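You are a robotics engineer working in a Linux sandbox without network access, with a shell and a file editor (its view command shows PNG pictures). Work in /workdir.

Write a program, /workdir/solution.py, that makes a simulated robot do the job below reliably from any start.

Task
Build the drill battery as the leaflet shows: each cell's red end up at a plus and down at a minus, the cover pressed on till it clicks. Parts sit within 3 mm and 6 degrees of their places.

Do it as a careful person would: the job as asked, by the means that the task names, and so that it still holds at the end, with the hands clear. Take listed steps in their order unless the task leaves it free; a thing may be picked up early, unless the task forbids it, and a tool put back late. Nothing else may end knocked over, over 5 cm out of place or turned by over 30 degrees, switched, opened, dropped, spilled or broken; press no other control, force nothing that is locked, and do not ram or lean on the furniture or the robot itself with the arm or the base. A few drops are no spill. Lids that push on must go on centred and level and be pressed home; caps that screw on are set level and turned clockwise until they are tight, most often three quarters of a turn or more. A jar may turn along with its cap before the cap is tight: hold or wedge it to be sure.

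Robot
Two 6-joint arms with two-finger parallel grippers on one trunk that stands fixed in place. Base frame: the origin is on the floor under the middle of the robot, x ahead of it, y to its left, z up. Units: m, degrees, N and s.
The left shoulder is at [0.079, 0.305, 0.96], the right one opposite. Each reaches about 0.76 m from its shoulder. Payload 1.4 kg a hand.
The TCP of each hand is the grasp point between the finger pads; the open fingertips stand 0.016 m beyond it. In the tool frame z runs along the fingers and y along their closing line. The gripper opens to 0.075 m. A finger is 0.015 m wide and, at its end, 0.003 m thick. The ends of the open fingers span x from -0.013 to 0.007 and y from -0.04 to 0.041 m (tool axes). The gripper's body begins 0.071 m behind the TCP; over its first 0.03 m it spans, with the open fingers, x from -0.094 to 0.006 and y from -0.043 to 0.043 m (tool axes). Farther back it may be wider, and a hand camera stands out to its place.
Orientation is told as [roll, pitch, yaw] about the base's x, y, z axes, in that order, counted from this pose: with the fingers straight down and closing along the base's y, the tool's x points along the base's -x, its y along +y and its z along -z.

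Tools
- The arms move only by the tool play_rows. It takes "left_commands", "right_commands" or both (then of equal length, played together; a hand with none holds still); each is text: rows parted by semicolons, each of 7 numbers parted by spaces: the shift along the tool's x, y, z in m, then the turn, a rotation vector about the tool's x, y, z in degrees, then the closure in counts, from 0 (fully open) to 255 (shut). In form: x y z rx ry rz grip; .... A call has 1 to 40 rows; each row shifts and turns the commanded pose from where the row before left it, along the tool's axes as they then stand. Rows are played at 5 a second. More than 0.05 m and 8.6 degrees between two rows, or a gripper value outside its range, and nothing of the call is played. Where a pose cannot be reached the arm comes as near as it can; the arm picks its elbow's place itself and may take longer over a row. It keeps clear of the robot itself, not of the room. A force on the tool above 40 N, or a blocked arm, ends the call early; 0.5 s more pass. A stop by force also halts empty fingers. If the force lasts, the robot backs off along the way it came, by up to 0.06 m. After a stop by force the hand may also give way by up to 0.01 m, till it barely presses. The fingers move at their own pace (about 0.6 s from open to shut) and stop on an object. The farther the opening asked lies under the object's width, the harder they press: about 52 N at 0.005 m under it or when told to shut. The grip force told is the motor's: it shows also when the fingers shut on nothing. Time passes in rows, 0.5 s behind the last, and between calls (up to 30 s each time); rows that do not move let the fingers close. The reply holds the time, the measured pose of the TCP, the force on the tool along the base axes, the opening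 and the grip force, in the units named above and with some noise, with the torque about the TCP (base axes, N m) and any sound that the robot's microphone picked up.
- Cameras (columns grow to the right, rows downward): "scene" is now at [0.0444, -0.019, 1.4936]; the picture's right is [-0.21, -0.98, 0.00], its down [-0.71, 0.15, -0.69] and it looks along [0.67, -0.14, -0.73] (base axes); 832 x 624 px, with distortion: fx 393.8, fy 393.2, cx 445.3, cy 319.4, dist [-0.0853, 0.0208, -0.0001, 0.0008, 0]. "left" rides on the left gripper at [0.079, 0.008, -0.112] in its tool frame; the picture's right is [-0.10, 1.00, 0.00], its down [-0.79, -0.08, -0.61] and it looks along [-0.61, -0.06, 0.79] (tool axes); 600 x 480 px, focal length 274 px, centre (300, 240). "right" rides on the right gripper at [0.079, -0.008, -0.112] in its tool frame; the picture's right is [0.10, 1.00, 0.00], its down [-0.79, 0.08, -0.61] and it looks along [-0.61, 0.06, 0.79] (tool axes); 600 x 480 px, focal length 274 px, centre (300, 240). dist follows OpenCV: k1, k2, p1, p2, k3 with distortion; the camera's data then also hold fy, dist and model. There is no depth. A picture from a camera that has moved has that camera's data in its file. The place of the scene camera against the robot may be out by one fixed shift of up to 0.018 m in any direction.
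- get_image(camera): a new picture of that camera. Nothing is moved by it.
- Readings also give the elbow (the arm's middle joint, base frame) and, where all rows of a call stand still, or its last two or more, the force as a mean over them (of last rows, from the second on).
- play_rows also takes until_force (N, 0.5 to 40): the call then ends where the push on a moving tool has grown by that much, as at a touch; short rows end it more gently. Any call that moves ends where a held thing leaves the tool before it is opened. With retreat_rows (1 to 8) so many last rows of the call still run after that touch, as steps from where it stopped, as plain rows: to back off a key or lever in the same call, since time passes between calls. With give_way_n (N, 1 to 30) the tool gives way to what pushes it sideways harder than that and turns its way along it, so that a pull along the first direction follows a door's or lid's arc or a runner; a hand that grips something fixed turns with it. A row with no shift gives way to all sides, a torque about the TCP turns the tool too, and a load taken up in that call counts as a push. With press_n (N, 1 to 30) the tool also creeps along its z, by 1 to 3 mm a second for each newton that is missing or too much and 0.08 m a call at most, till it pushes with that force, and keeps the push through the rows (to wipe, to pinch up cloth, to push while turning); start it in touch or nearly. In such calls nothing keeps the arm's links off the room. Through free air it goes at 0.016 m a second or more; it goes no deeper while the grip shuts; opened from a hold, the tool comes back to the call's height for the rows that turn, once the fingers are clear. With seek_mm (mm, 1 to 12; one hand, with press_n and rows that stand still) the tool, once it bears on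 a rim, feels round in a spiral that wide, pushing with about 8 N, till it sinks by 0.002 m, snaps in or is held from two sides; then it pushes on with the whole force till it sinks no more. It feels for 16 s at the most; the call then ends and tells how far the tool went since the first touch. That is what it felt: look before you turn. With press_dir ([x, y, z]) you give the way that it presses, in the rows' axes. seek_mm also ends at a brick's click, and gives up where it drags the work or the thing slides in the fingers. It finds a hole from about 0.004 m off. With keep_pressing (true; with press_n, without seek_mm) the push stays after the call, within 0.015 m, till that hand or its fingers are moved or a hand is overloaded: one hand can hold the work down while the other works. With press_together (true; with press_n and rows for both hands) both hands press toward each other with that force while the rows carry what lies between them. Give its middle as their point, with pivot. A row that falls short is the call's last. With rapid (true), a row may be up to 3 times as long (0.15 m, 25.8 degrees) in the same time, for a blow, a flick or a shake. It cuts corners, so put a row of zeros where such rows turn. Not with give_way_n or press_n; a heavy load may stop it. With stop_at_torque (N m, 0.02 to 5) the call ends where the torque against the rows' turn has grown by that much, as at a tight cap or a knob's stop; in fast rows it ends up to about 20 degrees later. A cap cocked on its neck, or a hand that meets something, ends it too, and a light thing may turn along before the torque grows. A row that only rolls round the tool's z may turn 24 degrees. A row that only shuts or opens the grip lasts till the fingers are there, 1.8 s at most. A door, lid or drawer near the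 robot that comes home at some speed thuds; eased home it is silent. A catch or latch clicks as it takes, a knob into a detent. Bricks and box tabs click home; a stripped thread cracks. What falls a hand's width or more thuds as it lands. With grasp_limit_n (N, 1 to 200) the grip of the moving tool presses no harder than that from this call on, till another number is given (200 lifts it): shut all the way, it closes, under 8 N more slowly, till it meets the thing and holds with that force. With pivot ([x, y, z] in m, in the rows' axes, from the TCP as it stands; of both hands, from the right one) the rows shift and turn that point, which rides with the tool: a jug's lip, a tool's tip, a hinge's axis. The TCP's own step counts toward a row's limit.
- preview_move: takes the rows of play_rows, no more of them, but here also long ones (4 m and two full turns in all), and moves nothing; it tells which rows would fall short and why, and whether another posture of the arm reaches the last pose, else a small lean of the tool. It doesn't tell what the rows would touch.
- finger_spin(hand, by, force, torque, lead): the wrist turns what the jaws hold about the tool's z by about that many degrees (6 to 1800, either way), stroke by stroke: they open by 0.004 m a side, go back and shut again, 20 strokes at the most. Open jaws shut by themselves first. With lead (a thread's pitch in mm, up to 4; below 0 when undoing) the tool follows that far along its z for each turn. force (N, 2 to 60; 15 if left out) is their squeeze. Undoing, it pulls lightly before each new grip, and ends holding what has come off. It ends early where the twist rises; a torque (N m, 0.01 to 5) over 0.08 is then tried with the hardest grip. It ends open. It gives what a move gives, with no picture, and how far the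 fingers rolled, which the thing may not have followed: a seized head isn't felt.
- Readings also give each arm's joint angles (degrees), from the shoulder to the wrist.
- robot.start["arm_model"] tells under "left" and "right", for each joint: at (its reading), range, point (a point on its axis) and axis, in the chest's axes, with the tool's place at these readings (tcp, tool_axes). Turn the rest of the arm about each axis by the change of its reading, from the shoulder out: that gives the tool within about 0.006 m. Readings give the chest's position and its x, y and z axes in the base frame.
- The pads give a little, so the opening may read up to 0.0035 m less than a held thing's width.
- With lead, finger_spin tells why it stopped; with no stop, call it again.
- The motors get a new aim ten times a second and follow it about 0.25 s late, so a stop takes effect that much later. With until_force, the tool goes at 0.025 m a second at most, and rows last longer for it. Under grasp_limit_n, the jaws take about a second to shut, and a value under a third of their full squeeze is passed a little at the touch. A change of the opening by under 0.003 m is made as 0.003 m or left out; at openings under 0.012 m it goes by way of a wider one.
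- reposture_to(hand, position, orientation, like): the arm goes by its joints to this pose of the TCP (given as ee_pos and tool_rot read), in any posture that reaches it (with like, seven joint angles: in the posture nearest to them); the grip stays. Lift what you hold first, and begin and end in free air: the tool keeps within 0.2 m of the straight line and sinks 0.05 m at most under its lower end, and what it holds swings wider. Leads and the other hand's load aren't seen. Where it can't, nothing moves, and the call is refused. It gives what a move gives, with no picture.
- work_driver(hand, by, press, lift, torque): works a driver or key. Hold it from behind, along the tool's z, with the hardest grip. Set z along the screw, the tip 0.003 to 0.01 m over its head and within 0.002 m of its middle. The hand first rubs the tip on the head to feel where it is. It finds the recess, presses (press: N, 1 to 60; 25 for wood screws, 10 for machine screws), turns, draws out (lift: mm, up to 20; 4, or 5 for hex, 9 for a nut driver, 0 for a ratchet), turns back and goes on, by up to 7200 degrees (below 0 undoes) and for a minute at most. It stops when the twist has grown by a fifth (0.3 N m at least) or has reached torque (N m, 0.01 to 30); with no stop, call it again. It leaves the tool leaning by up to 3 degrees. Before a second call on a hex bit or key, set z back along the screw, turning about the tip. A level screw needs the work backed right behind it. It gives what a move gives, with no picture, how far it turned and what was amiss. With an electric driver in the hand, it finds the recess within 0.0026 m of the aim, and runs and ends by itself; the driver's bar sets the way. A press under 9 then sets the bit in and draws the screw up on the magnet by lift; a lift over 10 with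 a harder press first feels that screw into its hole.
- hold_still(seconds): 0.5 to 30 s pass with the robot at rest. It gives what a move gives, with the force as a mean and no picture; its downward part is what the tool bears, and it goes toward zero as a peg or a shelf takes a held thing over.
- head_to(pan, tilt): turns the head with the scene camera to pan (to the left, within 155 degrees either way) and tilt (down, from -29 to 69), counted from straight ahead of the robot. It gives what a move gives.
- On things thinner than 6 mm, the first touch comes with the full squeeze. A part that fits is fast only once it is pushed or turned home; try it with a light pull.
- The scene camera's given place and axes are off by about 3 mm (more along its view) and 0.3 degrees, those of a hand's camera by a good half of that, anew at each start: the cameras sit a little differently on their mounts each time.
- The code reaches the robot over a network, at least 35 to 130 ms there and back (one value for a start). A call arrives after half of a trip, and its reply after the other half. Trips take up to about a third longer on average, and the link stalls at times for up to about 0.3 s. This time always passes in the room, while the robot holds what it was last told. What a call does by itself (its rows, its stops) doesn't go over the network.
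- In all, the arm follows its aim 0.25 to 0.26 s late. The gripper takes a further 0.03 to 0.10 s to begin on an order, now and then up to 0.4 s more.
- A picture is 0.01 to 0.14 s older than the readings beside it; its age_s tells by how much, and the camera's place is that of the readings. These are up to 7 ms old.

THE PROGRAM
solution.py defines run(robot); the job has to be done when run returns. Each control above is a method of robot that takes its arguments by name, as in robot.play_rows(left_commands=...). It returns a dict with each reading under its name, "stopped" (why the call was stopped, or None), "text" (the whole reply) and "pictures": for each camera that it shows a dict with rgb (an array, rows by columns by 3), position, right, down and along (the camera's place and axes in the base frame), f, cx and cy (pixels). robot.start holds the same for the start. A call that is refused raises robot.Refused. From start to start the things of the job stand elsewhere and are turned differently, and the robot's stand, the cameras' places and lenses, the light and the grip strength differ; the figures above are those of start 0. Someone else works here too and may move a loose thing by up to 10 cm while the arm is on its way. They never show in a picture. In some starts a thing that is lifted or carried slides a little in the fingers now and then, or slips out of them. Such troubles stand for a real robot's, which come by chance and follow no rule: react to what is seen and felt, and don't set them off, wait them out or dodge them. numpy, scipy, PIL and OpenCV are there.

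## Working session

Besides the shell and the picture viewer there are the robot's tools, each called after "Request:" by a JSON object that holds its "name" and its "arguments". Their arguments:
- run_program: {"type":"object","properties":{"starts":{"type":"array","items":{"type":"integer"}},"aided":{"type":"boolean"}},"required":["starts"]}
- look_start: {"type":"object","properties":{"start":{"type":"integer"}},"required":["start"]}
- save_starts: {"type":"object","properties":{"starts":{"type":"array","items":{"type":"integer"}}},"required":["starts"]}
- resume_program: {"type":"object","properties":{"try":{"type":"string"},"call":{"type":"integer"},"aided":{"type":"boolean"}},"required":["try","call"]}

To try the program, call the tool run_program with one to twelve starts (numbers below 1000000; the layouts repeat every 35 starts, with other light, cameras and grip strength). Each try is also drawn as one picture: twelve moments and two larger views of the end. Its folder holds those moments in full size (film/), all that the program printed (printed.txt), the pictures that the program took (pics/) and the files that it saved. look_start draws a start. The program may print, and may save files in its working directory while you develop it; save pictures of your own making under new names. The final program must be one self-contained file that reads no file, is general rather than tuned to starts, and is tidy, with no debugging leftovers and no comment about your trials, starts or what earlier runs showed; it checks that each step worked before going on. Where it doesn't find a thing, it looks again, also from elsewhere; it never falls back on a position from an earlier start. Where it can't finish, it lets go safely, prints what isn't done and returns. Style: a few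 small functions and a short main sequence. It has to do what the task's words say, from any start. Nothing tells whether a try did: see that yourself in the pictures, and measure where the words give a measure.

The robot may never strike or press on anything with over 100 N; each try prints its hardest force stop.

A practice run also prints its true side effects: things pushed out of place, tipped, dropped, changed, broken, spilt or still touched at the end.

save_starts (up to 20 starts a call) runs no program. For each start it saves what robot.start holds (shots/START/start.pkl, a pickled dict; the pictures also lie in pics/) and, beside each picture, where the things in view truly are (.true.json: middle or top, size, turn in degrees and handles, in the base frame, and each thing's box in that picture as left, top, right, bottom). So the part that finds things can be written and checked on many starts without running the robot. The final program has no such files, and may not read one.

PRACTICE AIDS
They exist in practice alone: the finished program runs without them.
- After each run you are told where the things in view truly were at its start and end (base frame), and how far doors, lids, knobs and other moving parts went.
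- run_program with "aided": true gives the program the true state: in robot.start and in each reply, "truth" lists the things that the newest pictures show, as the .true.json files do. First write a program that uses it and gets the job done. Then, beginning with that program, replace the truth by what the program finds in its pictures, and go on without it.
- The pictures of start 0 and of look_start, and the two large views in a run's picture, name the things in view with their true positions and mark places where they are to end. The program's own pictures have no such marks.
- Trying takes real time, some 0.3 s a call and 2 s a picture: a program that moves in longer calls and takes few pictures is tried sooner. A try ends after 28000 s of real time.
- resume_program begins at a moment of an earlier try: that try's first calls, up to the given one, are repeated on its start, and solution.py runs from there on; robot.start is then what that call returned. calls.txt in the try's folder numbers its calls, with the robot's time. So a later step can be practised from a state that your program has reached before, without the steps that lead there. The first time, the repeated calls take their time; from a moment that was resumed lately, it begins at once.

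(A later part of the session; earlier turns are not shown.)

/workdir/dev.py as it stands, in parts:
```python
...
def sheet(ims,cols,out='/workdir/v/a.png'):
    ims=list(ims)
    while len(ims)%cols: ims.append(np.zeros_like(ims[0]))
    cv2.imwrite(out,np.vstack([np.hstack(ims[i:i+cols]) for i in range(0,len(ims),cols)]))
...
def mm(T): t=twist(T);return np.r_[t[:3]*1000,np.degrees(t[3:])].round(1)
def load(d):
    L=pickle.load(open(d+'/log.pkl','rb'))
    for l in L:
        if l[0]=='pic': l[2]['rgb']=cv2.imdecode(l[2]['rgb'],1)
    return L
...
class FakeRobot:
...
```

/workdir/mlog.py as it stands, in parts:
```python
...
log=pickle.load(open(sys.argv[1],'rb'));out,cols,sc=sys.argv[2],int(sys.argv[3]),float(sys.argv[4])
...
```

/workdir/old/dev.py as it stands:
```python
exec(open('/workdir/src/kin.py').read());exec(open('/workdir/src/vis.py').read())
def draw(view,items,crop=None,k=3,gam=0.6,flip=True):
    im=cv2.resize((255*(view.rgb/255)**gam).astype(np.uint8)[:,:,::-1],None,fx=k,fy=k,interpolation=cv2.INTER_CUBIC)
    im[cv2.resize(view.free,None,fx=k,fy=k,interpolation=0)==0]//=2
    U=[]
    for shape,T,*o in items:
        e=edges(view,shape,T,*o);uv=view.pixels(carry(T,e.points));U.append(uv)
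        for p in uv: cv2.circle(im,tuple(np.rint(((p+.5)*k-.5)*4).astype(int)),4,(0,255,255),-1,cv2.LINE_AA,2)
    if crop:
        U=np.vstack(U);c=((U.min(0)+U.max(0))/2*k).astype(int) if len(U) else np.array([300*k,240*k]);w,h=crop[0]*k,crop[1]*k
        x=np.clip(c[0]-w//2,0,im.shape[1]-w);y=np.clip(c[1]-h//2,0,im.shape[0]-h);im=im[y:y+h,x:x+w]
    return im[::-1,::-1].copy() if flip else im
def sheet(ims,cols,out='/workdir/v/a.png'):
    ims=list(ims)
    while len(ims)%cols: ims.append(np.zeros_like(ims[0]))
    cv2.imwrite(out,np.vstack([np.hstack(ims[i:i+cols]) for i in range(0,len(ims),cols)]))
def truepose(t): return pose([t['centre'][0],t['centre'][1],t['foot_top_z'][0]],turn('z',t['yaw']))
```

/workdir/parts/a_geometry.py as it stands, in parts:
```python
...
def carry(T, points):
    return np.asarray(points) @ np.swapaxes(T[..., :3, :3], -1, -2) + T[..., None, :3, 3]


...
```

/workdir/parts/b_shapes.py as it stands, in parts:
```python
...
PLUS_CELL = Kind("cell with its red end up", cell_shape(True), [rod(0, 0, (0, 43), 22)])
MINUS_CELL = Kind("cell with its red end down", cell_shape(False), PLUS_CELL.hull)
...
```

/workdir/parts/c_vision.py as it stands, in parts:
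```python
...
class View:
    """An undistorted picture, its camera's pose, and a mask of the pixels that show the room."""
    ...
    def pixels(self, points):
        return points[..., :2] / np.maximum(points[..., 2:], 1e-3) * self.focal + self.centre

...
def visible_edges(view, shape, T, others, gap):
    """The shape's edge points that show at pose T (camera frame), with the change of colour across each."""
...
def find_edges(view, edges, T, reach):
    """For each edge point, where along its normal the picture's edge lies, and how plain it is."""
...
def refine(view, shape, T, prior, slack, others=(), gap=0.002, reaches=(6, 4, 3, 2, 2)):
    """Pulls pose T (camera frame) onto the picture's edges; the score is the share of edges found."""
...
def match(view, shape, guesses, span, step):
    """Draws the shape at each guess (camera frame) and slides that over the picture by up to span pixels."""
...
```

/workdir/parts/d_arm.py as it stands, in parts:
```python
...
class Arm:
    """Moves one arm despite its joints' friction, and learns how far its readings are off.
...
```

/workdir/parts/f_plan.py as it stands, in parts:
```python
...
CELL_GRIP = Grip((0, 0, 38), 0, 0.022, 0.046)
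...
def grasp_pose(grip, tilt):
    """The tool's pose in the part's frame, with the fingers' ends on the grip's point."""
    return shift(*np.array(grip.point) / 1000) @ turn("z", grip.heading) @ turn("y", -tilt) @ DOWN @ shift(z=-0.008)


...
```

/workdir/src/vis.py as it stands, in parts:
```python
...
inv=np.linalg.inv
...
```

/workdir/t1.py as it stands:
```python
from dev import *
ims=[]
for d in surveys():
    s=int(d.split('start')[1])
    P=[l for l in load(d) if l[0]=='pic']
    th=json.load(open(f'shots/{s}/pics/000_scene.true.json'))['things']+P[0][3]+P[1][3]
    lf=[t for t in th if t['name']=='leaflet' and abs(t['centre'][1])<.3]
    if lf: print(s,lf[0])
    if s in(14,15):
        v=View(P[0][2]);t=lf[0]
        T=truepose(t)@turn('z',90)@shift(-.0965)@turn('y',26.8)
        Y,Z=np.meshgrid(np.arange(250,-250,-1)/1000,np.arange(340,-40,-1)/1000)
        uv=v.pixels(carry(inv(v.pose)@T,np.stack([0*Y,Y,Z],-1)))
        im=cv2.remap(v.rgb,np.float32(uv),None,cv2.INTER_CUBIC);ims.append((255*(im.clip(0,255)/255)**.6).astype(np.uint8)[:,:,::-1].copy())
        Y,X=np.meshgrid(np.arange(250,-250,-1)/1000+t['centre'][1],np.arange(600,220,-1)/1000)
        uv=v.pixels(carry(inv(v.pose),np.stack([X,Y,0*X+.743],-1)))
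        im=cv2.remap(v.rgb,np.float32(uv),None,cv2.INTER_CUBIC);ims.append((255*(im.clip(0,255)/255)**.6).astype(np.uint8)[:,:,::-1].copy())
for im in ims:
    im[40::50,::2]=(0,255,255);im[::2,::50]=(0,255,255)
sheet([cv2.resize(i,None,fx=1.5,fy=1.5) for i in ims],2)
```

View /workdir/runs/010_start8/film.png

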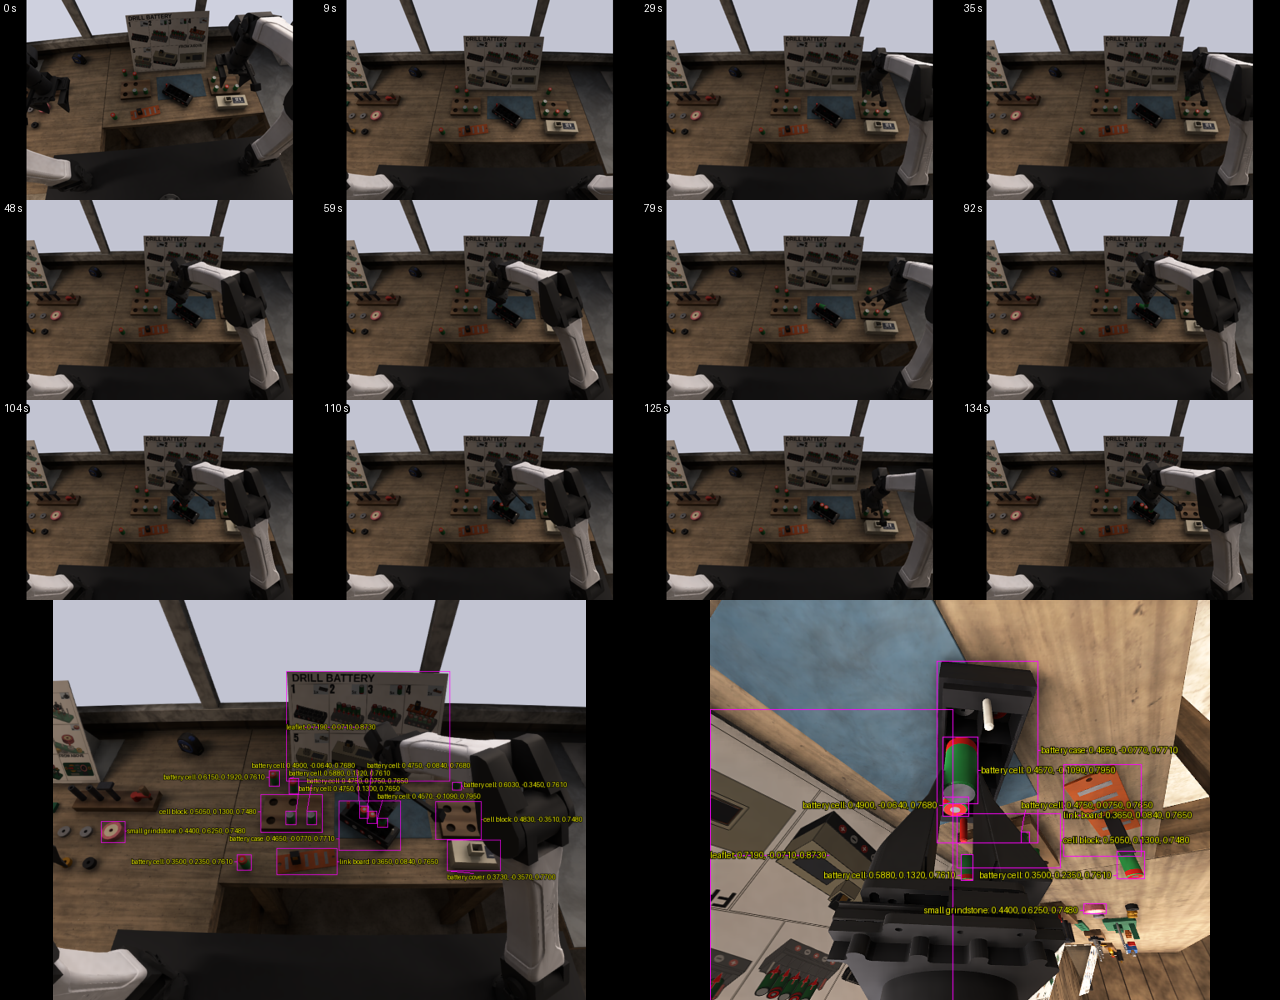

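```bash
cd /workdir && cat runs/010_start8/pics/037_right.json | head -c 900; echo; sed -n 28,50p runs/010_start8/calls.txt | cut -c1-150; python - <<'E'
import cv2,numpy as np
ims=[]
for n in ('021','024','034','037','060','067'):
    im=cv2.imread(f'runs/010_start8/pics/{n}_right.png')
    im=(255*(im/255)**0.7).astype(np.uint8)[::-1,::-1]
    im=cv2.resize(im[140:440,180:420],None,fx=2,fy=2,interpolation=cv2.INTER_CUBIC);cv2.putText(im,n,(4,16),0,0.5,(0,255,255));ims.append(im)
cv2.imwrite('v/a.png',np.vstack([np.hstack(ims[:3]),np.hstack(ims[3:])]))
E
```

```text
{"position": [0.4834, -0.1626, 0.9], "right": [-0.9995, 0.0114, -0.028], "down": [-0.0167, 0.5607, 0.8278], "along": [0.0252, 0.8279, -0.5602], "f": 274.1, "cx": 300.0, "cy": 240.0, "age_s": 0.043}
28 52.9 s get_image
29 54.3 s play_rows
30 54.6 s get_image
31 55.9 s play_rows
32 57.5 s play_rows
33 57.7 s get_image
34 59.0 s play_rows
35 59.1 s get_image
36 60.4 s play_rows
37 62.1 s play_rows
38 62.2 s get_image
39 63.5 s play_rows
40 63.7 s get_image
41 65.0 s play_rows
42 66.6 s play_rows
43 66.8 s get_image
44 68.1 s play_rows
45 69.8 s play_rows
46 69.9 s get_image
47 78.8 s play_rows
48 78.9 s get_image
49 80.4 s play_rows
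50 80.5 s get_image
```

View /workdir/v/a.png

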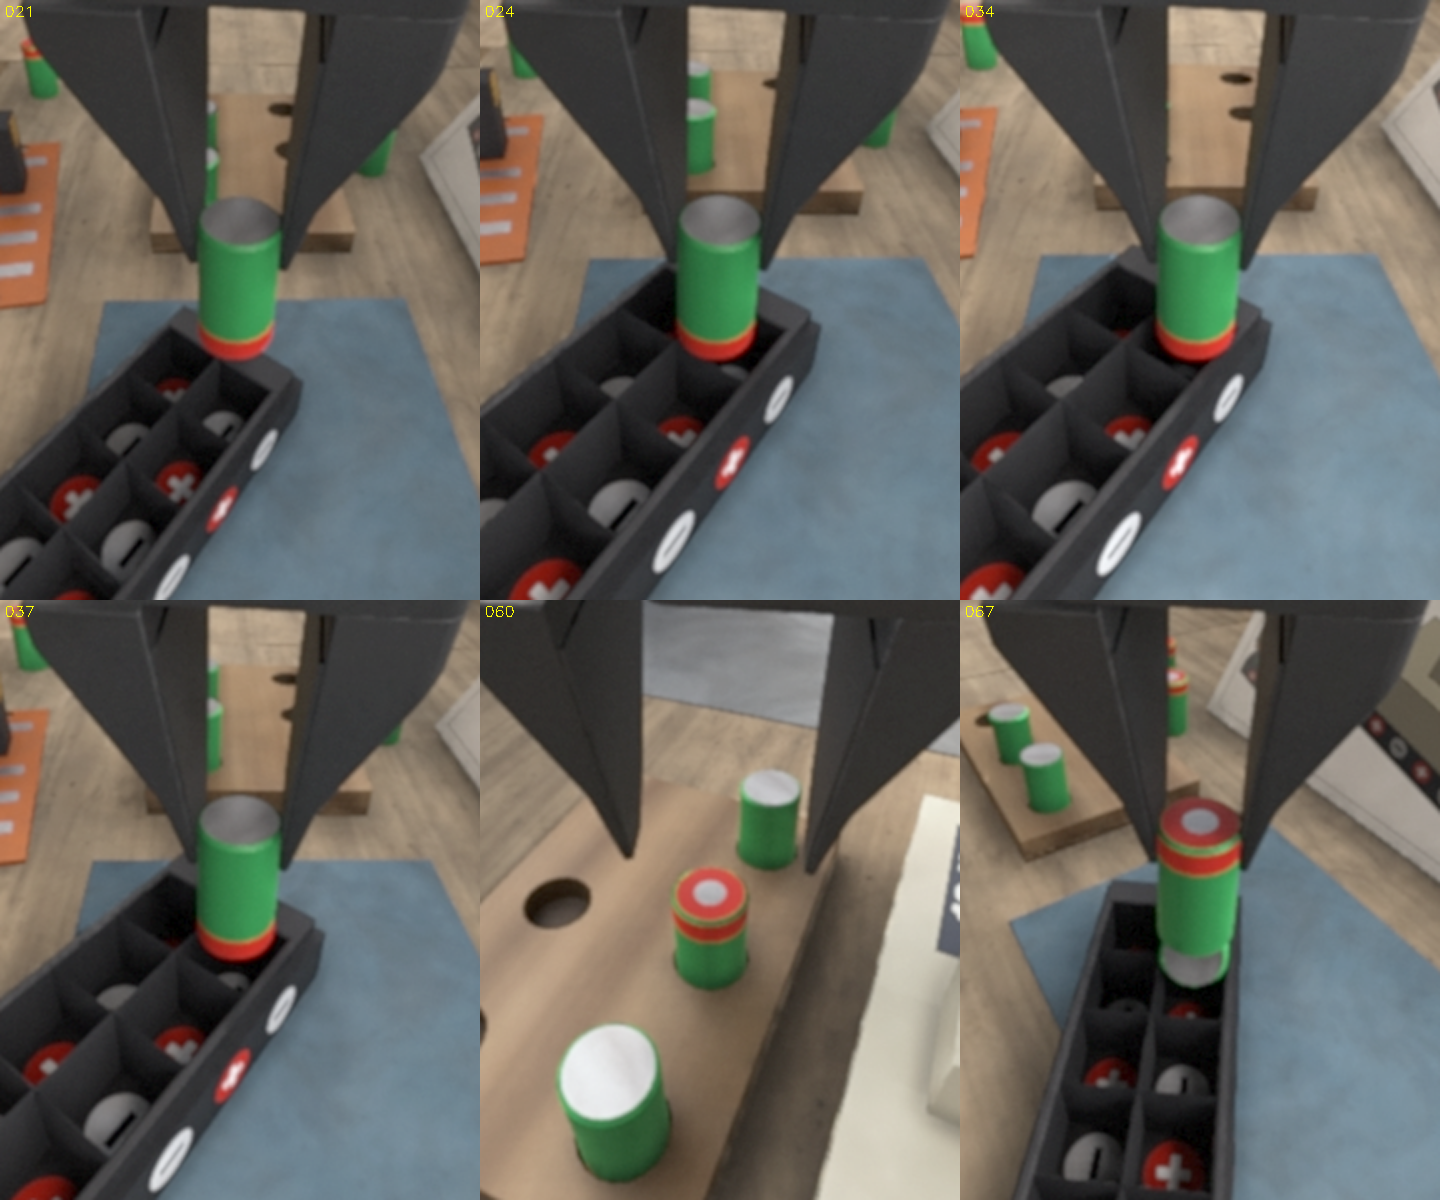

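```bash
cd /workdir && cat > t5.py <<'E'
from dev import *
def pic(d,n,side='right'):
    p=json.load(open(f'{d}/pics/{n}_{side}.json'));p['rgb']=cv2.imread(f'{d}/pics/{n}_{side}.png')[:,:,::-1];return p
d='runs/010_start8'
st=pic(d,'000');
arm=Arm(FakeRobot(8),'right')
held=inv(grasp_pose(CELL_GRIP,15));prior=inv(arm.mount)@held
ims=[]
for n,kind in (('021',MINUS_CELL),('024',MINUS_CELL),('034',MINUS_CELL),('067',PLUS_CELL)):
    v=View(pic(d,n));r=match(v,kind.shape,[prior],20,2)[0]
    f=refine(v,kind.shape,r.pose,prior,(0.01,0.01,0.01,0.04,0.04,0.001),gap=0.001)
    print(n,mm(inv(prior)@f.pose),f.score)
    e=visible_edges(v,kind.shape,f.pose,(),0.001);g,nr,pl=find_edges(v,e,f.pose,2)
    k=8;im=cv2.resize((255*(v.rgb/255)**.7).astype(np.uint8)[:,:,::-1],None,fx=k,fy=k,interpolation=cv2.INTER_CUBIC)
    uv=v.pixels(carry(f.pose,e.points))
    for p,q,w in zip(uv,g,pl):
        cv2.circle(im,tuple(np.rint((p+.5)*k-.5).astype(int)),1,(0,255,255),-1);cv2.circle(im,tuple(np.rint((q+.5)*k-.5).astype(int)),1,(255,0,255) if w>.5 else (255,0,0),-1)
    c=(uv.mean(0)*k).astype(int);ims.append(im[c[1]-420:c[1]+420,c[0]-220:c[0]+220][::-1,::-1].copy())
sheet(ims,4)
E
python t5.py
```

```text
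021 [ 0.8  1.3 -1.7  0.4  3.1 -0. ] 0.6284951649875816
024 [-1.5  1.2  2.   0.6  1.  -0. ] 0.6168040652191336
034 [-1.5  0.8  1.9 -0.   1.1  0. ] 0.6371387033752263
067 [ 1.6  0.8 -0.2 -0.3 -0.5  0. ] 0.5710561789105499
```

View /workdir/v/a.png

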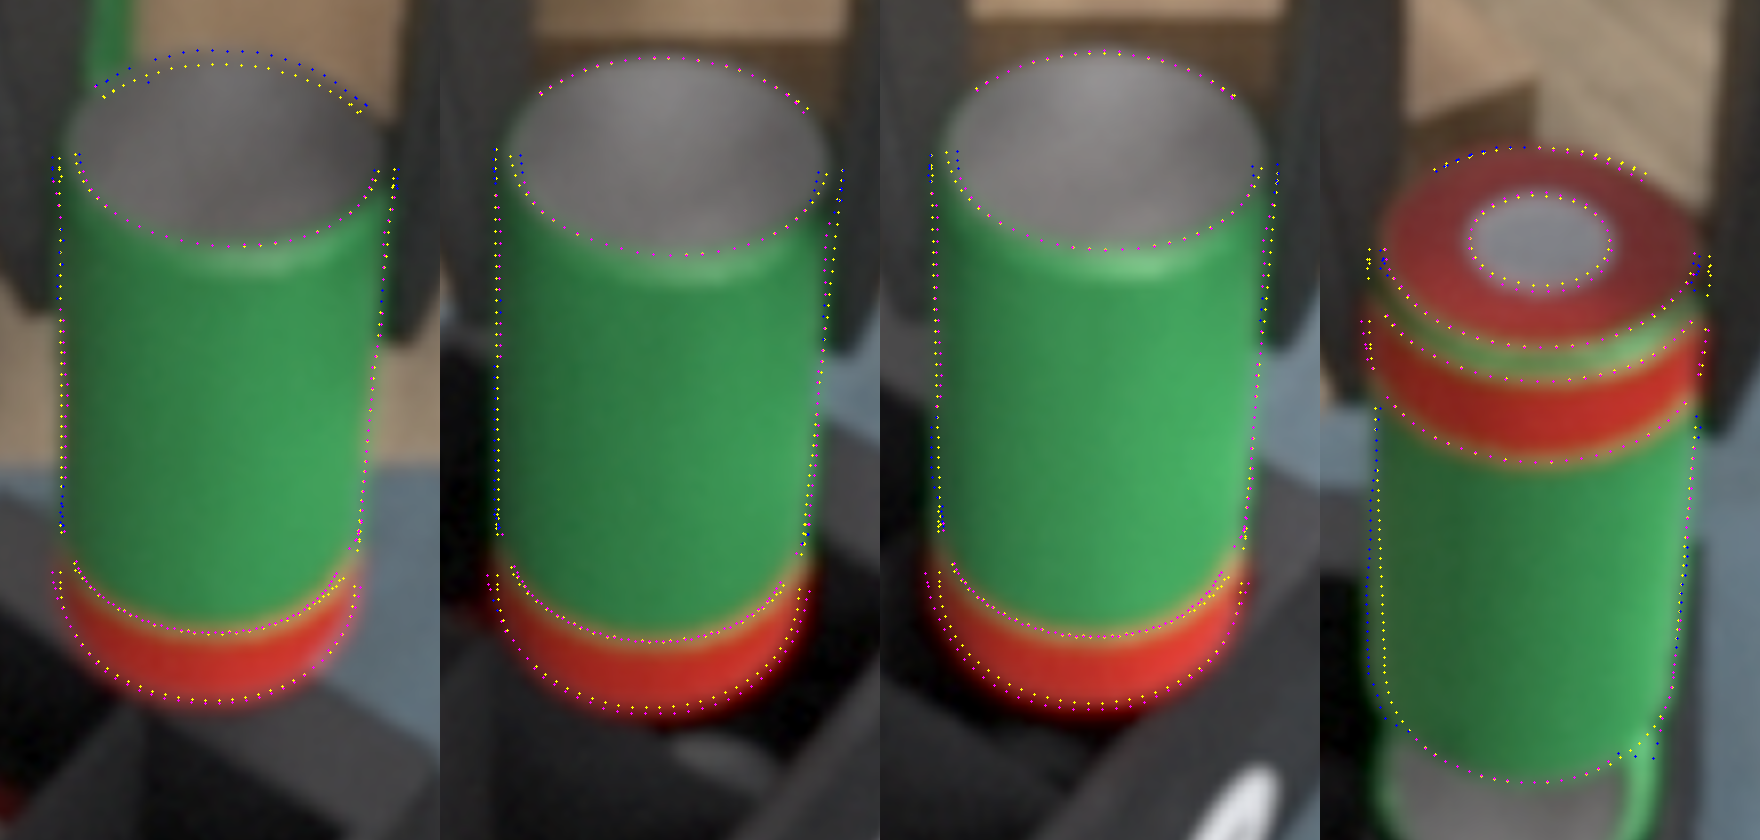

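```bash
cd /workdir && cat > t6.py <<'E'
from dev import *
from scipy.special import erf
import json
def pic(d,n,side='right'):
    p=json.load(open(f'{d}/pics/{n}_{side}.json'));p['rgb']=cv2.imread(f'{d}/pics/{n}_{side}.png')[:,:,::-1];return p
d='runs/010_start8'
arm=Arm(FakeRobot(8),'right')
held=inv(grasp_pose(CELL_GRIP,15));prior=inv(arm.mount)@held
v=View(pic(d,'034'));kind=MINUS_CELL
r=match(v,kind.shape,[prior],20,2)[0]
f=refine(v,kind.shape,r.pose,prior,(0.01,0.01,0.01,0.04,0.04,0.001),gap=0.001)
u,w=np.rint(v.pixels(carry(f.pose,[(0.011,0,0.009)]))[0]).astype(int)
for s in (1,-1):
  u,w=np.rint(v.pixels(carry(f.pose,[(s*0.011,0,0.009)]))[0]).astype(int);print(u,w)
u,w=np.rint(v.pixels(carry(f.pose,[(-0.011,0,0.009)]))[0]).astype(int)
col=v.rgb[w-18:w+8,u-1:u+2].mean(1)
print(np.c_[col.round(),(1000*(col/255)**2.2).round()].astype(int))
E
python t6.py
```

```text
299 197
303 169
[[ 13  12  13   1   1   1]
 [ 12  11  12   1   1   1]
 [ 11  11  11   1   1   1]
 [ 11  10  10   1   1   1]
 [  8   7   8   0   0   0]
 [  5   3   3   0   0   0]
 [  6   0   0   0   0   0]
 [ 20   0   0   4   0   0]
 [ 53   1   0  32   0   0]
 [100  14  11 128   2   1]
 [139  24  20 263   6   4]
 [157  26  20 346   7   4]
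 [162  24  19 370   6   3]
 [164  23  18 379   5   3]
 [164  24  18 380   6   3]
 [162  30  17 367   9   3]
 [155  48  25 334  25   6]
 [141  78  40 270  73  17]
 [107  99  48 147 125  26]
 [ 65 104  46  49 139  23]
 [ 39 106  46  16 145  23]
 [ 33 110  49  11 157  27]
 [ 31 111  49  10 162  27]
 [ 31 111  49   9 159  27]
 [ 30 111  49   9 162  27]
 [ 31 112  50  10 163  28]]
```

```bash
cd /workdir && wc -l cal*.py t1.py t3.py mlog.py && cat t3.py | head -60; cat mlog.py | head -20; python - <<'E'
import pickle
for d in ('005_start18','007_start18','006_start0','006_start3','006_start7'):
    import os
    print(d,os.listdir('runs/'+d),len(os.listdir('runs/'+d+'/pics')))
L=pickle.load(open('runs/007_start18/log.pkl','rb'));print(type(L),len(L));
for l in L[:3]: print(type(l),[type(x) for x in l] if not isinstance(l,dict) else l.keys())
E
```

```text
   70 cal.py
   17 cal2.py
   34 cal3.py
   20 t1.py
   13 t3.py
   14 mlog.py
  168 total
from dev import *
ims=[]
def render(v,shape,T,c,w=40):
    g=np.dstack(np.meshgrid(np.arange(c[0]-w,c[0]+w),np.arange(c[1]-w//2-5,c[1]+w//2+5)))*1.0
    col=cast(placed(shape,T),v.rays(g.reshape(-1,2)))[1].reshape(*g.shape[:2],3)
    return np.vstack([lookup(v.rgb,g),col])
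for d in [surveys()[i] for i in (0,7,11)]:
    P=[l for l in load(d) if l[0]=='pic'];th=P[0][3];v=View(P[0][2])
    for K,t in [(COVER,[t for t in th if t['name']=='battery cover'][0])]+[(PLUS_CELL if t['tilt']==0 else MINUS_CELL,t) for t in th if t['name']=='battery cell'][1:8:3]:
        T=inv(v.pose)@truepose(t);c=v.pixels(carry(T,[(0,0,.02)]))[0].astype(int)
        ims.append(cv2.resize(render(v,K.shape,T,c).astype(np.uint8)[:,:,::-1],None,fx=4,fy=4,interpolation=0))
    print(np.median(v.rgb[330:380,300:600].reshape(-1,3),0))
sheet(ims,6)
import cv2,numpy as np,sys,pickle
# mlog.py log out cols scale crop(x0,y0,x1,y1 in upright picture) gamma idx...
log=pickle.load(open(sys.argv[1],'rb'));out,cols,sc=sys.argv[2],int(sys.argv[3]),float(sys.argv[4])
x0,y0,x1,y1=map(int,sys.argv[5].split(','));gam=float(sys.argv[6])
ims=[]
for i in map(int,sys.argv[7:]):
    p=list(log[i]['pictures'].values())[0]
    im=p['rgb'][::-1,::-1,::-1][y0:y1,x0:x1]
    im=(255*(im/255.)**gam).astype(np.uint8)
    im=cv2.resize(im,None,fx=sc,fy=sc,interpolation=cv2.INTER_CUBIC if sc>1 else cv2.INTER_AREA)
    cv2.putText(im,str(i),(5,20),0,0.6,(0,255,255),2)
    ims.append(im)
while len(ims)%cols: ims.append(np.zeros_like(ims[0]))
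cv2.imwrite(out,np.vstack([np.hstack(ims[i:i+cols]) for i in range(0,len(ims),cols)]))
005_start18 ['film', 'calls.txt', 'solution.py', 'printed.txt', 'pics', 'log.pkl', 'film.png'] 100
007_start18 ['film', 'calls.txt', 'solution.py', 'printed.txt', 'dat.pkl', 'pics', 'log.pkl', 'film.png'] 68
006_start0 ['film', 'calls.txt', 'solution.py', 'printed.txt', 'pics', 'film.png'] 6
006_start3 ['film', 'calls.txt', 'solution.py', 'printed.txt', 'pics', 'film.png'] 6
006_start7 ['film', 'calls.txt', 'solution.py', 'printed.txt', 'pics', 'film.png'] 6
<class 'list'> 31
<class 'dict'> dict_keys(['stopped', 'text', 'taken', 'truth', 'pictures', 'tag', 'T', 'q', 'side', 'w', 'last'])
<class 'dict'> dict_keys(['stopped', 'text', 'taken', 'truth', 'pictures', 'tag', 'T', 'q', 'side', 'w', 'last'])
<class 'dict'> dict_keys(['stopped', 'text', 'taken', 'truth', 'pictures', 'tag', 'T', 'q', 'side', 'w', 'last'])
```

```bash
cd /workdir && cat cal3.py; head -30 cal.py; python - <<'E'
import pickle
for d in ('005_start18','007_start18'):
    L=pickle.load(open(f'runs/{d}/log.pkl','rb'))
    print(d,[(i,l.get('tag'),list(l['pictures'])[0][0] if l.get('pictures') else '-') for i,l in enumerate(L)])
print(L[5]['truth'][:3])
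E
```

```text
from dev import *
from scipy.optimize import least_squares
obs=pickle.load(open('v/obs.pkl','rb'))
E0={}
for side in SG:
    Es=[]
    for k in range(20):
        st=pickle.load(open(f'shots/{k}/start.pkl','rb'))
        E=inv(pose(st[side+'_ee_pos'],rot(st[side+'_tool_rot'])))@View(st['pictures'][side]).pose;Es.append(np.r_[E[:3,3]*1000,Rot.from_matrix(E[:3,:3]).as_rotvec(degrees=True),st['pictures'][side]['f']])
        if k==18:E0[side]=E
    print(side,np.mean(Es,0),np.std(Es,0))
print([(o[0],round(o[7],2)) for o in obs if o[7]<0.55])
obs=[(i,s,n,tr,T@E@inv(E0[s]),E0[s],X,sc) for i,s,n,tr,T,E,X,sc in obs if sc>0.5]
names=['battery case','link board','battery cover']
def logm(T): return np.r_[T[:3,3]*1000,Rot.from_matrix(T[:3,:3]).as_rotvec(degrees=True)]
def model(kind,side,T,x):
    q=ik(side,T)
    if kind=='joint': return fk(side,q+x[:6])
    if kind=='joint+base': return shift(*x[6:9]/1000)@fk(side,q+x[:6])
    if kind=='joint+base+tool': return shift(*x[6:9]/1000)@fk(side,q+x[:6])@nudge(np.r_[x[9:12]/1000,np.radians(x[12:15])])
    if kind=='joint+basefull+tool': return shift(.06,.3*SG[side],.9)@nudge(np.r_[x[6:9]/1000,np.radians(x[15:17]),0])@shift(-.06,-.3*SG[side],-.9)@fk(side,q+x[:6])@nudge(np.r_[x[9:12]/1000,np.radians(x[12:15])])
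    if kind=='rot+shift': return pose(T[:3,3]+x[6:9]/1000,fk(side,q+x[:6])[:3,:3])
for kind in('joint','joint+base','rot+shift','joint+base+tool','joint+basefull+tool'):
  for side in('left','right'):
    O=[o for o in obs if o[1]==side]
    def res(x,raw=False):
        R=[]
        for i,s,name,tr,T,E,X,sc in O:
            k=20+6*names.index(name)
            Tt=tr@nudge(np.r_[x[k:k+3]/1000,0,0,np.radians(x[k+3])])@inv(X)@inv(E);m=model(kind,side,T,x)
            R.append(np.r_[(Tt[:3,3]-m[:3,3])*1000,Rot.from_matrix(Tt[:3,:3]@m[:3,:3].T).as_rotvec(degrees=True)])
        R=np.array(R)
        return R if raw else np.r_[(R/[1,1,1,.3,.3,.3]).ravel(),x[:20]/10,x[20:]/.5]
    s=least_squares(res,np.zeros(38));print(kind,side,res(s.x,1).std(0).round(2),s.x[:17].round(1))
from dev import *
import sys
from scipy.optimize import least_squares
SIDE=turn('x',90)
def case(d):
    s=[box((-77,77),(-d['w'],d['w']),(0,d['h0']),BLACK)._replace() ] if 0 else []
    for g in(1,-1):
        s+=[box((-77,77),(g*d['iy'],g*d['w']),(0,d['h0']),BLACK),box((g*d['ix'],g*77),(-d['w'],d['w']),(0,d['h0']),BLACK),
            box((-d['ux'],d['ux']),(g*d['iy'],g*d['uy']),(d['h0'],d['h1']),BLACK),box((g*d['ix'],g*d['ux']),(-d['uy'],d['uy']),(d['h0'],d['h1']),BLACK)]
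        s.append(box((-d['ix'],d['ix']),(g*(d['iy']-.01),g*d['iy']),(0,d['h1']-.01),PIT))
        s.append(box((g*(d['ix']-.01),g*d['ix']),(-d['iy'],d['iy']),(0,d['h1']-.01),PIT))
        for k in range(5):
            plus=(k%2==0)==(g<0)
            s.append(rod((k-2)*d['sp'],g*(d['w']+d['so']),(d['sz']-.05,d['sz']+.05),d['sd'],RED if plus else WHITE,SIDE))
            s.append(rod((k-2)*d['p'],g*d['py'],(d['fz']-.1,d['fz']),d['fd'],(110,20,20) if plus else GREY))
    s+=[box((-d['ix'],d['ix']),(-d['iy'],d['iy']),(0,d['fz']-.1),PIT),box((-d['ix'],d['ix']),(-.6,.6),(0,d['h1']-1),PIT)]
    s+=[box((k*d['p']-.6,k*d['p']+.6),(-d['iy'],d['iy']),(0,d['h1']-1),PIT) for k in(-1.5,-.5,.5,1.5)]
    s+=[rod(-d['rx'],0,(d['h1'],d['rh']),d['rd'],RED),rod(d['wx'],0,(d['h1'],d['wh']),d['wd'],(250,250,250))]
    return s
DC=dict(w=30,h0=21,h1=28,iy=25,ix=62.5,ux=74.5,uy=27.5,sp=25,so=0.1,sz=10.5,sd=14,p=25,py=12.5,fz=3,fd=20,rx=68,wx=68,rh=55.5,wh=55.5,rd=7,wd=4.5)
def board(d):
    s=[box((-73.5,73.5),(-d['w'],d['w']),(0,d['t']),ORANGE),box((d['b0'],d['b1']),(-d['bw'],d['bw']),(d['t'],d['bh']),BLACK)]
    s+=[box((k*d['p']-d['sw'],k*d['p']+d['sw']),(-d['sl'],d['sl']),(d['t'],d['t']+.1),WHITE) for k in(-2,0,1,2)]
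    s+=[box((d['g0'],d['g1']),(g*d['bw'],g*(d['bw']+.5)),(d['gz0'],d['gz1']),(200,130,30)) for g in (1,-1)]
    s+=[rod(-d['rx'],0,(d['t'],d['t']+.1),d['rd'],(90,75,55)),rod(d['wx'],0,(d['t'],d['t']+.1),d['wd'],(90,75,55))]
    return s
DB=dict(w=25,t=2,b0=-35,b1=-15,bw=8,bh=50,p=25,sw=4,sl=18,g0=-31,g1=-19,gz0=34,gz1=48,rx=68,wx=68,rd=9,wd=6)
def cover(d):
    s=[box((-77,77),(-d['w'],d['w']),(0,d['h']),BEIGE),box((d['c0'],d['c1']),(-d['cw'],d['cw']),(d['h'],d['H']),BEIGE),
       box((d['i0'],d['i1']),(-d['iw'],d['iw']),(d['H'],d['H']+.1),(120,120,105)),box((d['l0'],d['l1']),(-d['lw'],d['lw']),(d['h'],d['h']+.1),SLATE)]
005_start18 [(0, 'battery case', 'r'), (1, 'battery case', 'r'), (2, 'battery case', 'r'), (3, 'battery case', 'r'), (4, 'battery case', 'r'), (5, 'battery case', 'r'), (6, 'battery case', 'r'), (7, 'battery case', 'r'), (8, 'battery case', 'r'), (9, 'battery case', 'r'), (10, 'battery case', 'r'), (11, 'battery case', 'r'), (12, 'battery case', 'r'), (13, 'battery case', 'r'), (14, 'battery case', 'r'), (15, 'battery cover', 'r'), (16, 'battery cover', 'r'), (17, 'battery cover', 'r'), (18, 'battery cover', 'r'), (19, 'battery cover', 'r'), (20, 'battery cover', 'r'), (21, 'battery cover', 'r'), (22, 'battery cover', 'r'), (23, 'battery cover', 'r'), (24, 'battery cover', 'r'), (25, 'battery cover', 'r'), (26, 'battery cover', 'r'), (27, 'link board', 'l'), (28, 'link board', 'l'), (29, 'link board', 'l'), (30, 'link board', 'l'), (31, 'link board', 'l'), (32, 'link board', 'l'), (33, 'link board', 'l'), (34, 'link board', 'l'), (35, 'link board', 'l'), (36, 'link board', 'l'), (37, 'link board', 'l'), (38, 'link board', 'l'), (39, 'link board', 'l'), (40, 'link board', 'l'), (41, 'link board', 'l'), (42, 'battery case', 'l'), (43, 'battery case', 'l'),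 (44, 'battery case', 'l'), (45, 'battery case', 'l'), (46, 'battery case', 'l')]
007_start18 [(0, 'g0', 'l'), (1, 'g85', 'l'), (2, 'g170', 'l'), (3, 'g255', 'l'), (4, 'g0', 'r'), (5, 'g85', 'r'), (6, 'g170', 'r'), (7, 'g255', 'r'), (8, 'side', 'l'), (9, 'front', 'l'), (10, 'hover', 'l'), (11, 'near', 'l'), (12, 'at', 'l'), (13, 'shut', 'l'), (14, 'up', 'l'), (15, 'case', 'l'), (16, 'back', 'l'), (17, 'hover', 'r'), (18, 'near', 'r'), (19, 'at', 'r'), (20, 'shut', 'r'), (21, 'up', 'r'), (22, 'case', 'r'), (23, 'back', 'r'), (24, 'hover', 'l'), (25, 'near', 'l'), (26, 'at', 'l'), (27, 'shut', 'l'), (28, 'up', 'l'), (29, 'case', 'l'), (30, 'back', 'l')]
[{'name': 'battery case', 'centre': [0.384, -0.053, 0.771], 'size': [0.154, 0.06, 0.056], 'yaw': -85.0, 'tilt': 0, 'foot_top_z': [0.743, 0.799]}, {'name': 'battery cell', 'centre': [0.371, 0.359, 0.761], 'size': [0.022, 0.022, 0.043], 'yaw': 129.0, 'tilt': 0, 'foot_top_z': [0.74, 0.783]}, {'name': 'battery cell', 'centre': [0.341, 0.225, 0.765], 'size': [0.022, 0.022, 0.043], 'yaw': 82.0, 'tilt': 180, 'foot_top_z': [0.744, 0.787]}]
```

```bash
cd /workdir && sed -n 30,70p cal.py; python - <<'E'
import pickle
obs=pickle.load(open('/workdir/v/obs.pkl','rb'));print(len(obs),[ (o[0],o[2][-5:],round(o[7],2)) for o in obs])
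E
```

```text
       box((d['i0'],d['i1']),(-d['iw'],d['iw']),(d['H'],d['H']+.1),(120,120,105)),box((d['l0'],d['l1']),(-d['lw'],d['lw']),(d['h'],d['h']+.1),SLATE)]
    return s
DV=dict(w=30,h=40,H=60,c0=-39,c1=-11,cw=12.5,i0=-36,i1=-14,iw=9.5,l0=2,l1=60,lw=20)
M={'battery case':(case,DC),'link board':(board,DB),'battery cover':(cover,DV)}
def mask(v,side):
    for poly in ([(95,141),(170,60),(238,100),(238,260),(229,292),(200,262),(130,200)],[(530,135),(440,60),(366,100),(366,265),(374,292),(400,265),(480,200)],[(100,0),(500,0),(500,152),(100,152)]):
        cv2.fillConvexPoly(v.free,np.array([599,479])-np.array(poly),0)
        if side=='left': cv2.fillConvexPoly(v.free,np.array([599,479])-np.array(poly)+[20,0],0)
if __name__=='__main__':
    name=sys.argv[1];fn,d=M[name];fixed=sys.argv[2:]
    log=pickle.load(open('runs/005_start18/log.pkl','rb'))
    tr=truepose([t for t in log[0]['truth']+log[20]['truth']+log[30]['truth'] if t['name']==name][0])
    V=[]
    for i,r in enumerate(log):
        if r['tag']!=name and not(name=='battery case' and i in(15,17,18,20,22,23,25)):continue
        v=View(r['pictures'][r['side']]);mask(v,r['side'])
        T0=inv(v.pose)@tr
        G=[shift(*(T0[:3,3]*s))@T0@nudge(np.r_[0,0,0,0,0,np.radians(a)]) for a in(-4,0,4) for s in(-.06,0,.06)]
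        res=[fit(v,fn(d),T,prior=T0) for T in search(v,fn(d),G,40)]
        T,sc,n=max(res,key=lambda r:r[1]);V.append([v,T,i,sc])
    keys=[k for k in d if k not in fixed]
    for it in range(5):
        A=np.zeros((len(keys),len(keys)));b=np.zeros(len(keys))
        for rec in V:
            v,T=rec[:2];T,sc,n=fit(v,fn(d),T,reaches=(5,3,2));rec[1]=T;rec[3]=sc
            if sc<0.25:continue
            e=edges(v,fn(d),T);goal,n,plain=measure(v,e,T,[6,5,3,2,2][it])
            miss=lambda T,P:((goal-v.pixels(carry(T,P)))*n).sum(1)
            r=miss(T,e.points);w=plain**2/(1+(r/[4,2,1,.6,.6][it])**2)**2
            J=np.stack([(r-miss(T@nudge(x*1e-5),e.points))/1e-5 for x in np.eye(6)],1)
            K=np.stack([(r-miss(T,all_edges(fn({**d,k:d[k]+1e-5}),T,0.002)[0][e.index]))/1e-5 for k in keys],1)
            K=K-J@np.linalg.solve(J.T*w@J,J.T*w@K)
            A+=K.T*w@K;b+=K.T@(w*r)
        x=np.linalg.solve(A+np.eye(len(keys))*.5,b)
        for k,dx in zip(keys,x):d[k]+=dx
        print({k:round(float(d[k]),2) for k in keys},np.mean([r[3] for r in V]))
    print(np.sqrt(np.diag(np.linalg.inv(A+np.eye(len(keys))*.01))).round(2))
    for v,T,i,sc in V:
        E=inv(log[i]['T'])@v.pose;Tt=tr@inv(T)@inv(E)
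        print(i,log[i]['side'],round(sc,2),'tcp err',np.round((Tt[:3,3]-log[i]['T'][:3,3])*1000,1),np.round(Rot.from_matrix(Tt[:3,:3]@log[i]['T'][:3,:3].T).as_rotvec(degrees=True),1),'q',log[i]['q'].round(0),'dq',(ik(log[i]['side'],Tt)-log[i]['q']).round(1) if ik(log[i]['side'],Tt) is not None else '')
    sheet([draw(v,[(fn(d),T)],(400,260),2) for v,T,i,sc in V[1::len(V)//6][:6]],2)
54 [(0, ' case', 0.74), (1, ' case', 0.67), (2, ' case', 0.61), (3, ' case', 0.73), (4, ' case', 0.6), (5, ' case', 0.59), (6, ' case', 0.7), (7, ' case', 0.33), (8, ' case', 0.6), (9, ' case', 0.68), (10, ' case', 0.35), (11, ' case', 0.68), (12, ' case', 0.65), (13, ' case', 0.66), (14, ' case', 0.57), (15, ' case', 0.63), (15, 'cover', 0.72), (16, 'cover', 0.72), (17, ' case', 0.66), (17, 'cover', 0.71), (18, ' case', 0.53), (18, 'cover', 0.82), (19, 'cover', 0.84), (20, ' case', 0.66), (20, 'cover', 0.77), (21, 'cover', 0.92), (22, ' case', 0.65), (22, 'cover', 0.74), (23, ' case', 0.63), (23, 'cover', 0.76), (24, 'cover', 0.82), (25, ' case', 0.56), (25, 'cover', 0.72), (26, 'cover', 0.65), (27, 'board', 0.84), (28, 'board', 0.85), (29, 'board', 0.81), (30, 'board', 0.81), (31, 'board', 0.77), (32, 'board', 0.8), (33, 'board', 0.66), (34, 'board', 0.82), (35, 'board', 0.82), (36, 'board', 0.69), (37, 'board', 0.75), (38, 'board', 0.77), (39, 'board', 0.72), (40, 'board', 0.75), (41, 'board', 0.72), (42, ' case', 0.72), (43, ' case', 0.64), (44, ' case', 0.72), (45, ' case', 0.68), (46, ' case', 0.71)]
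```

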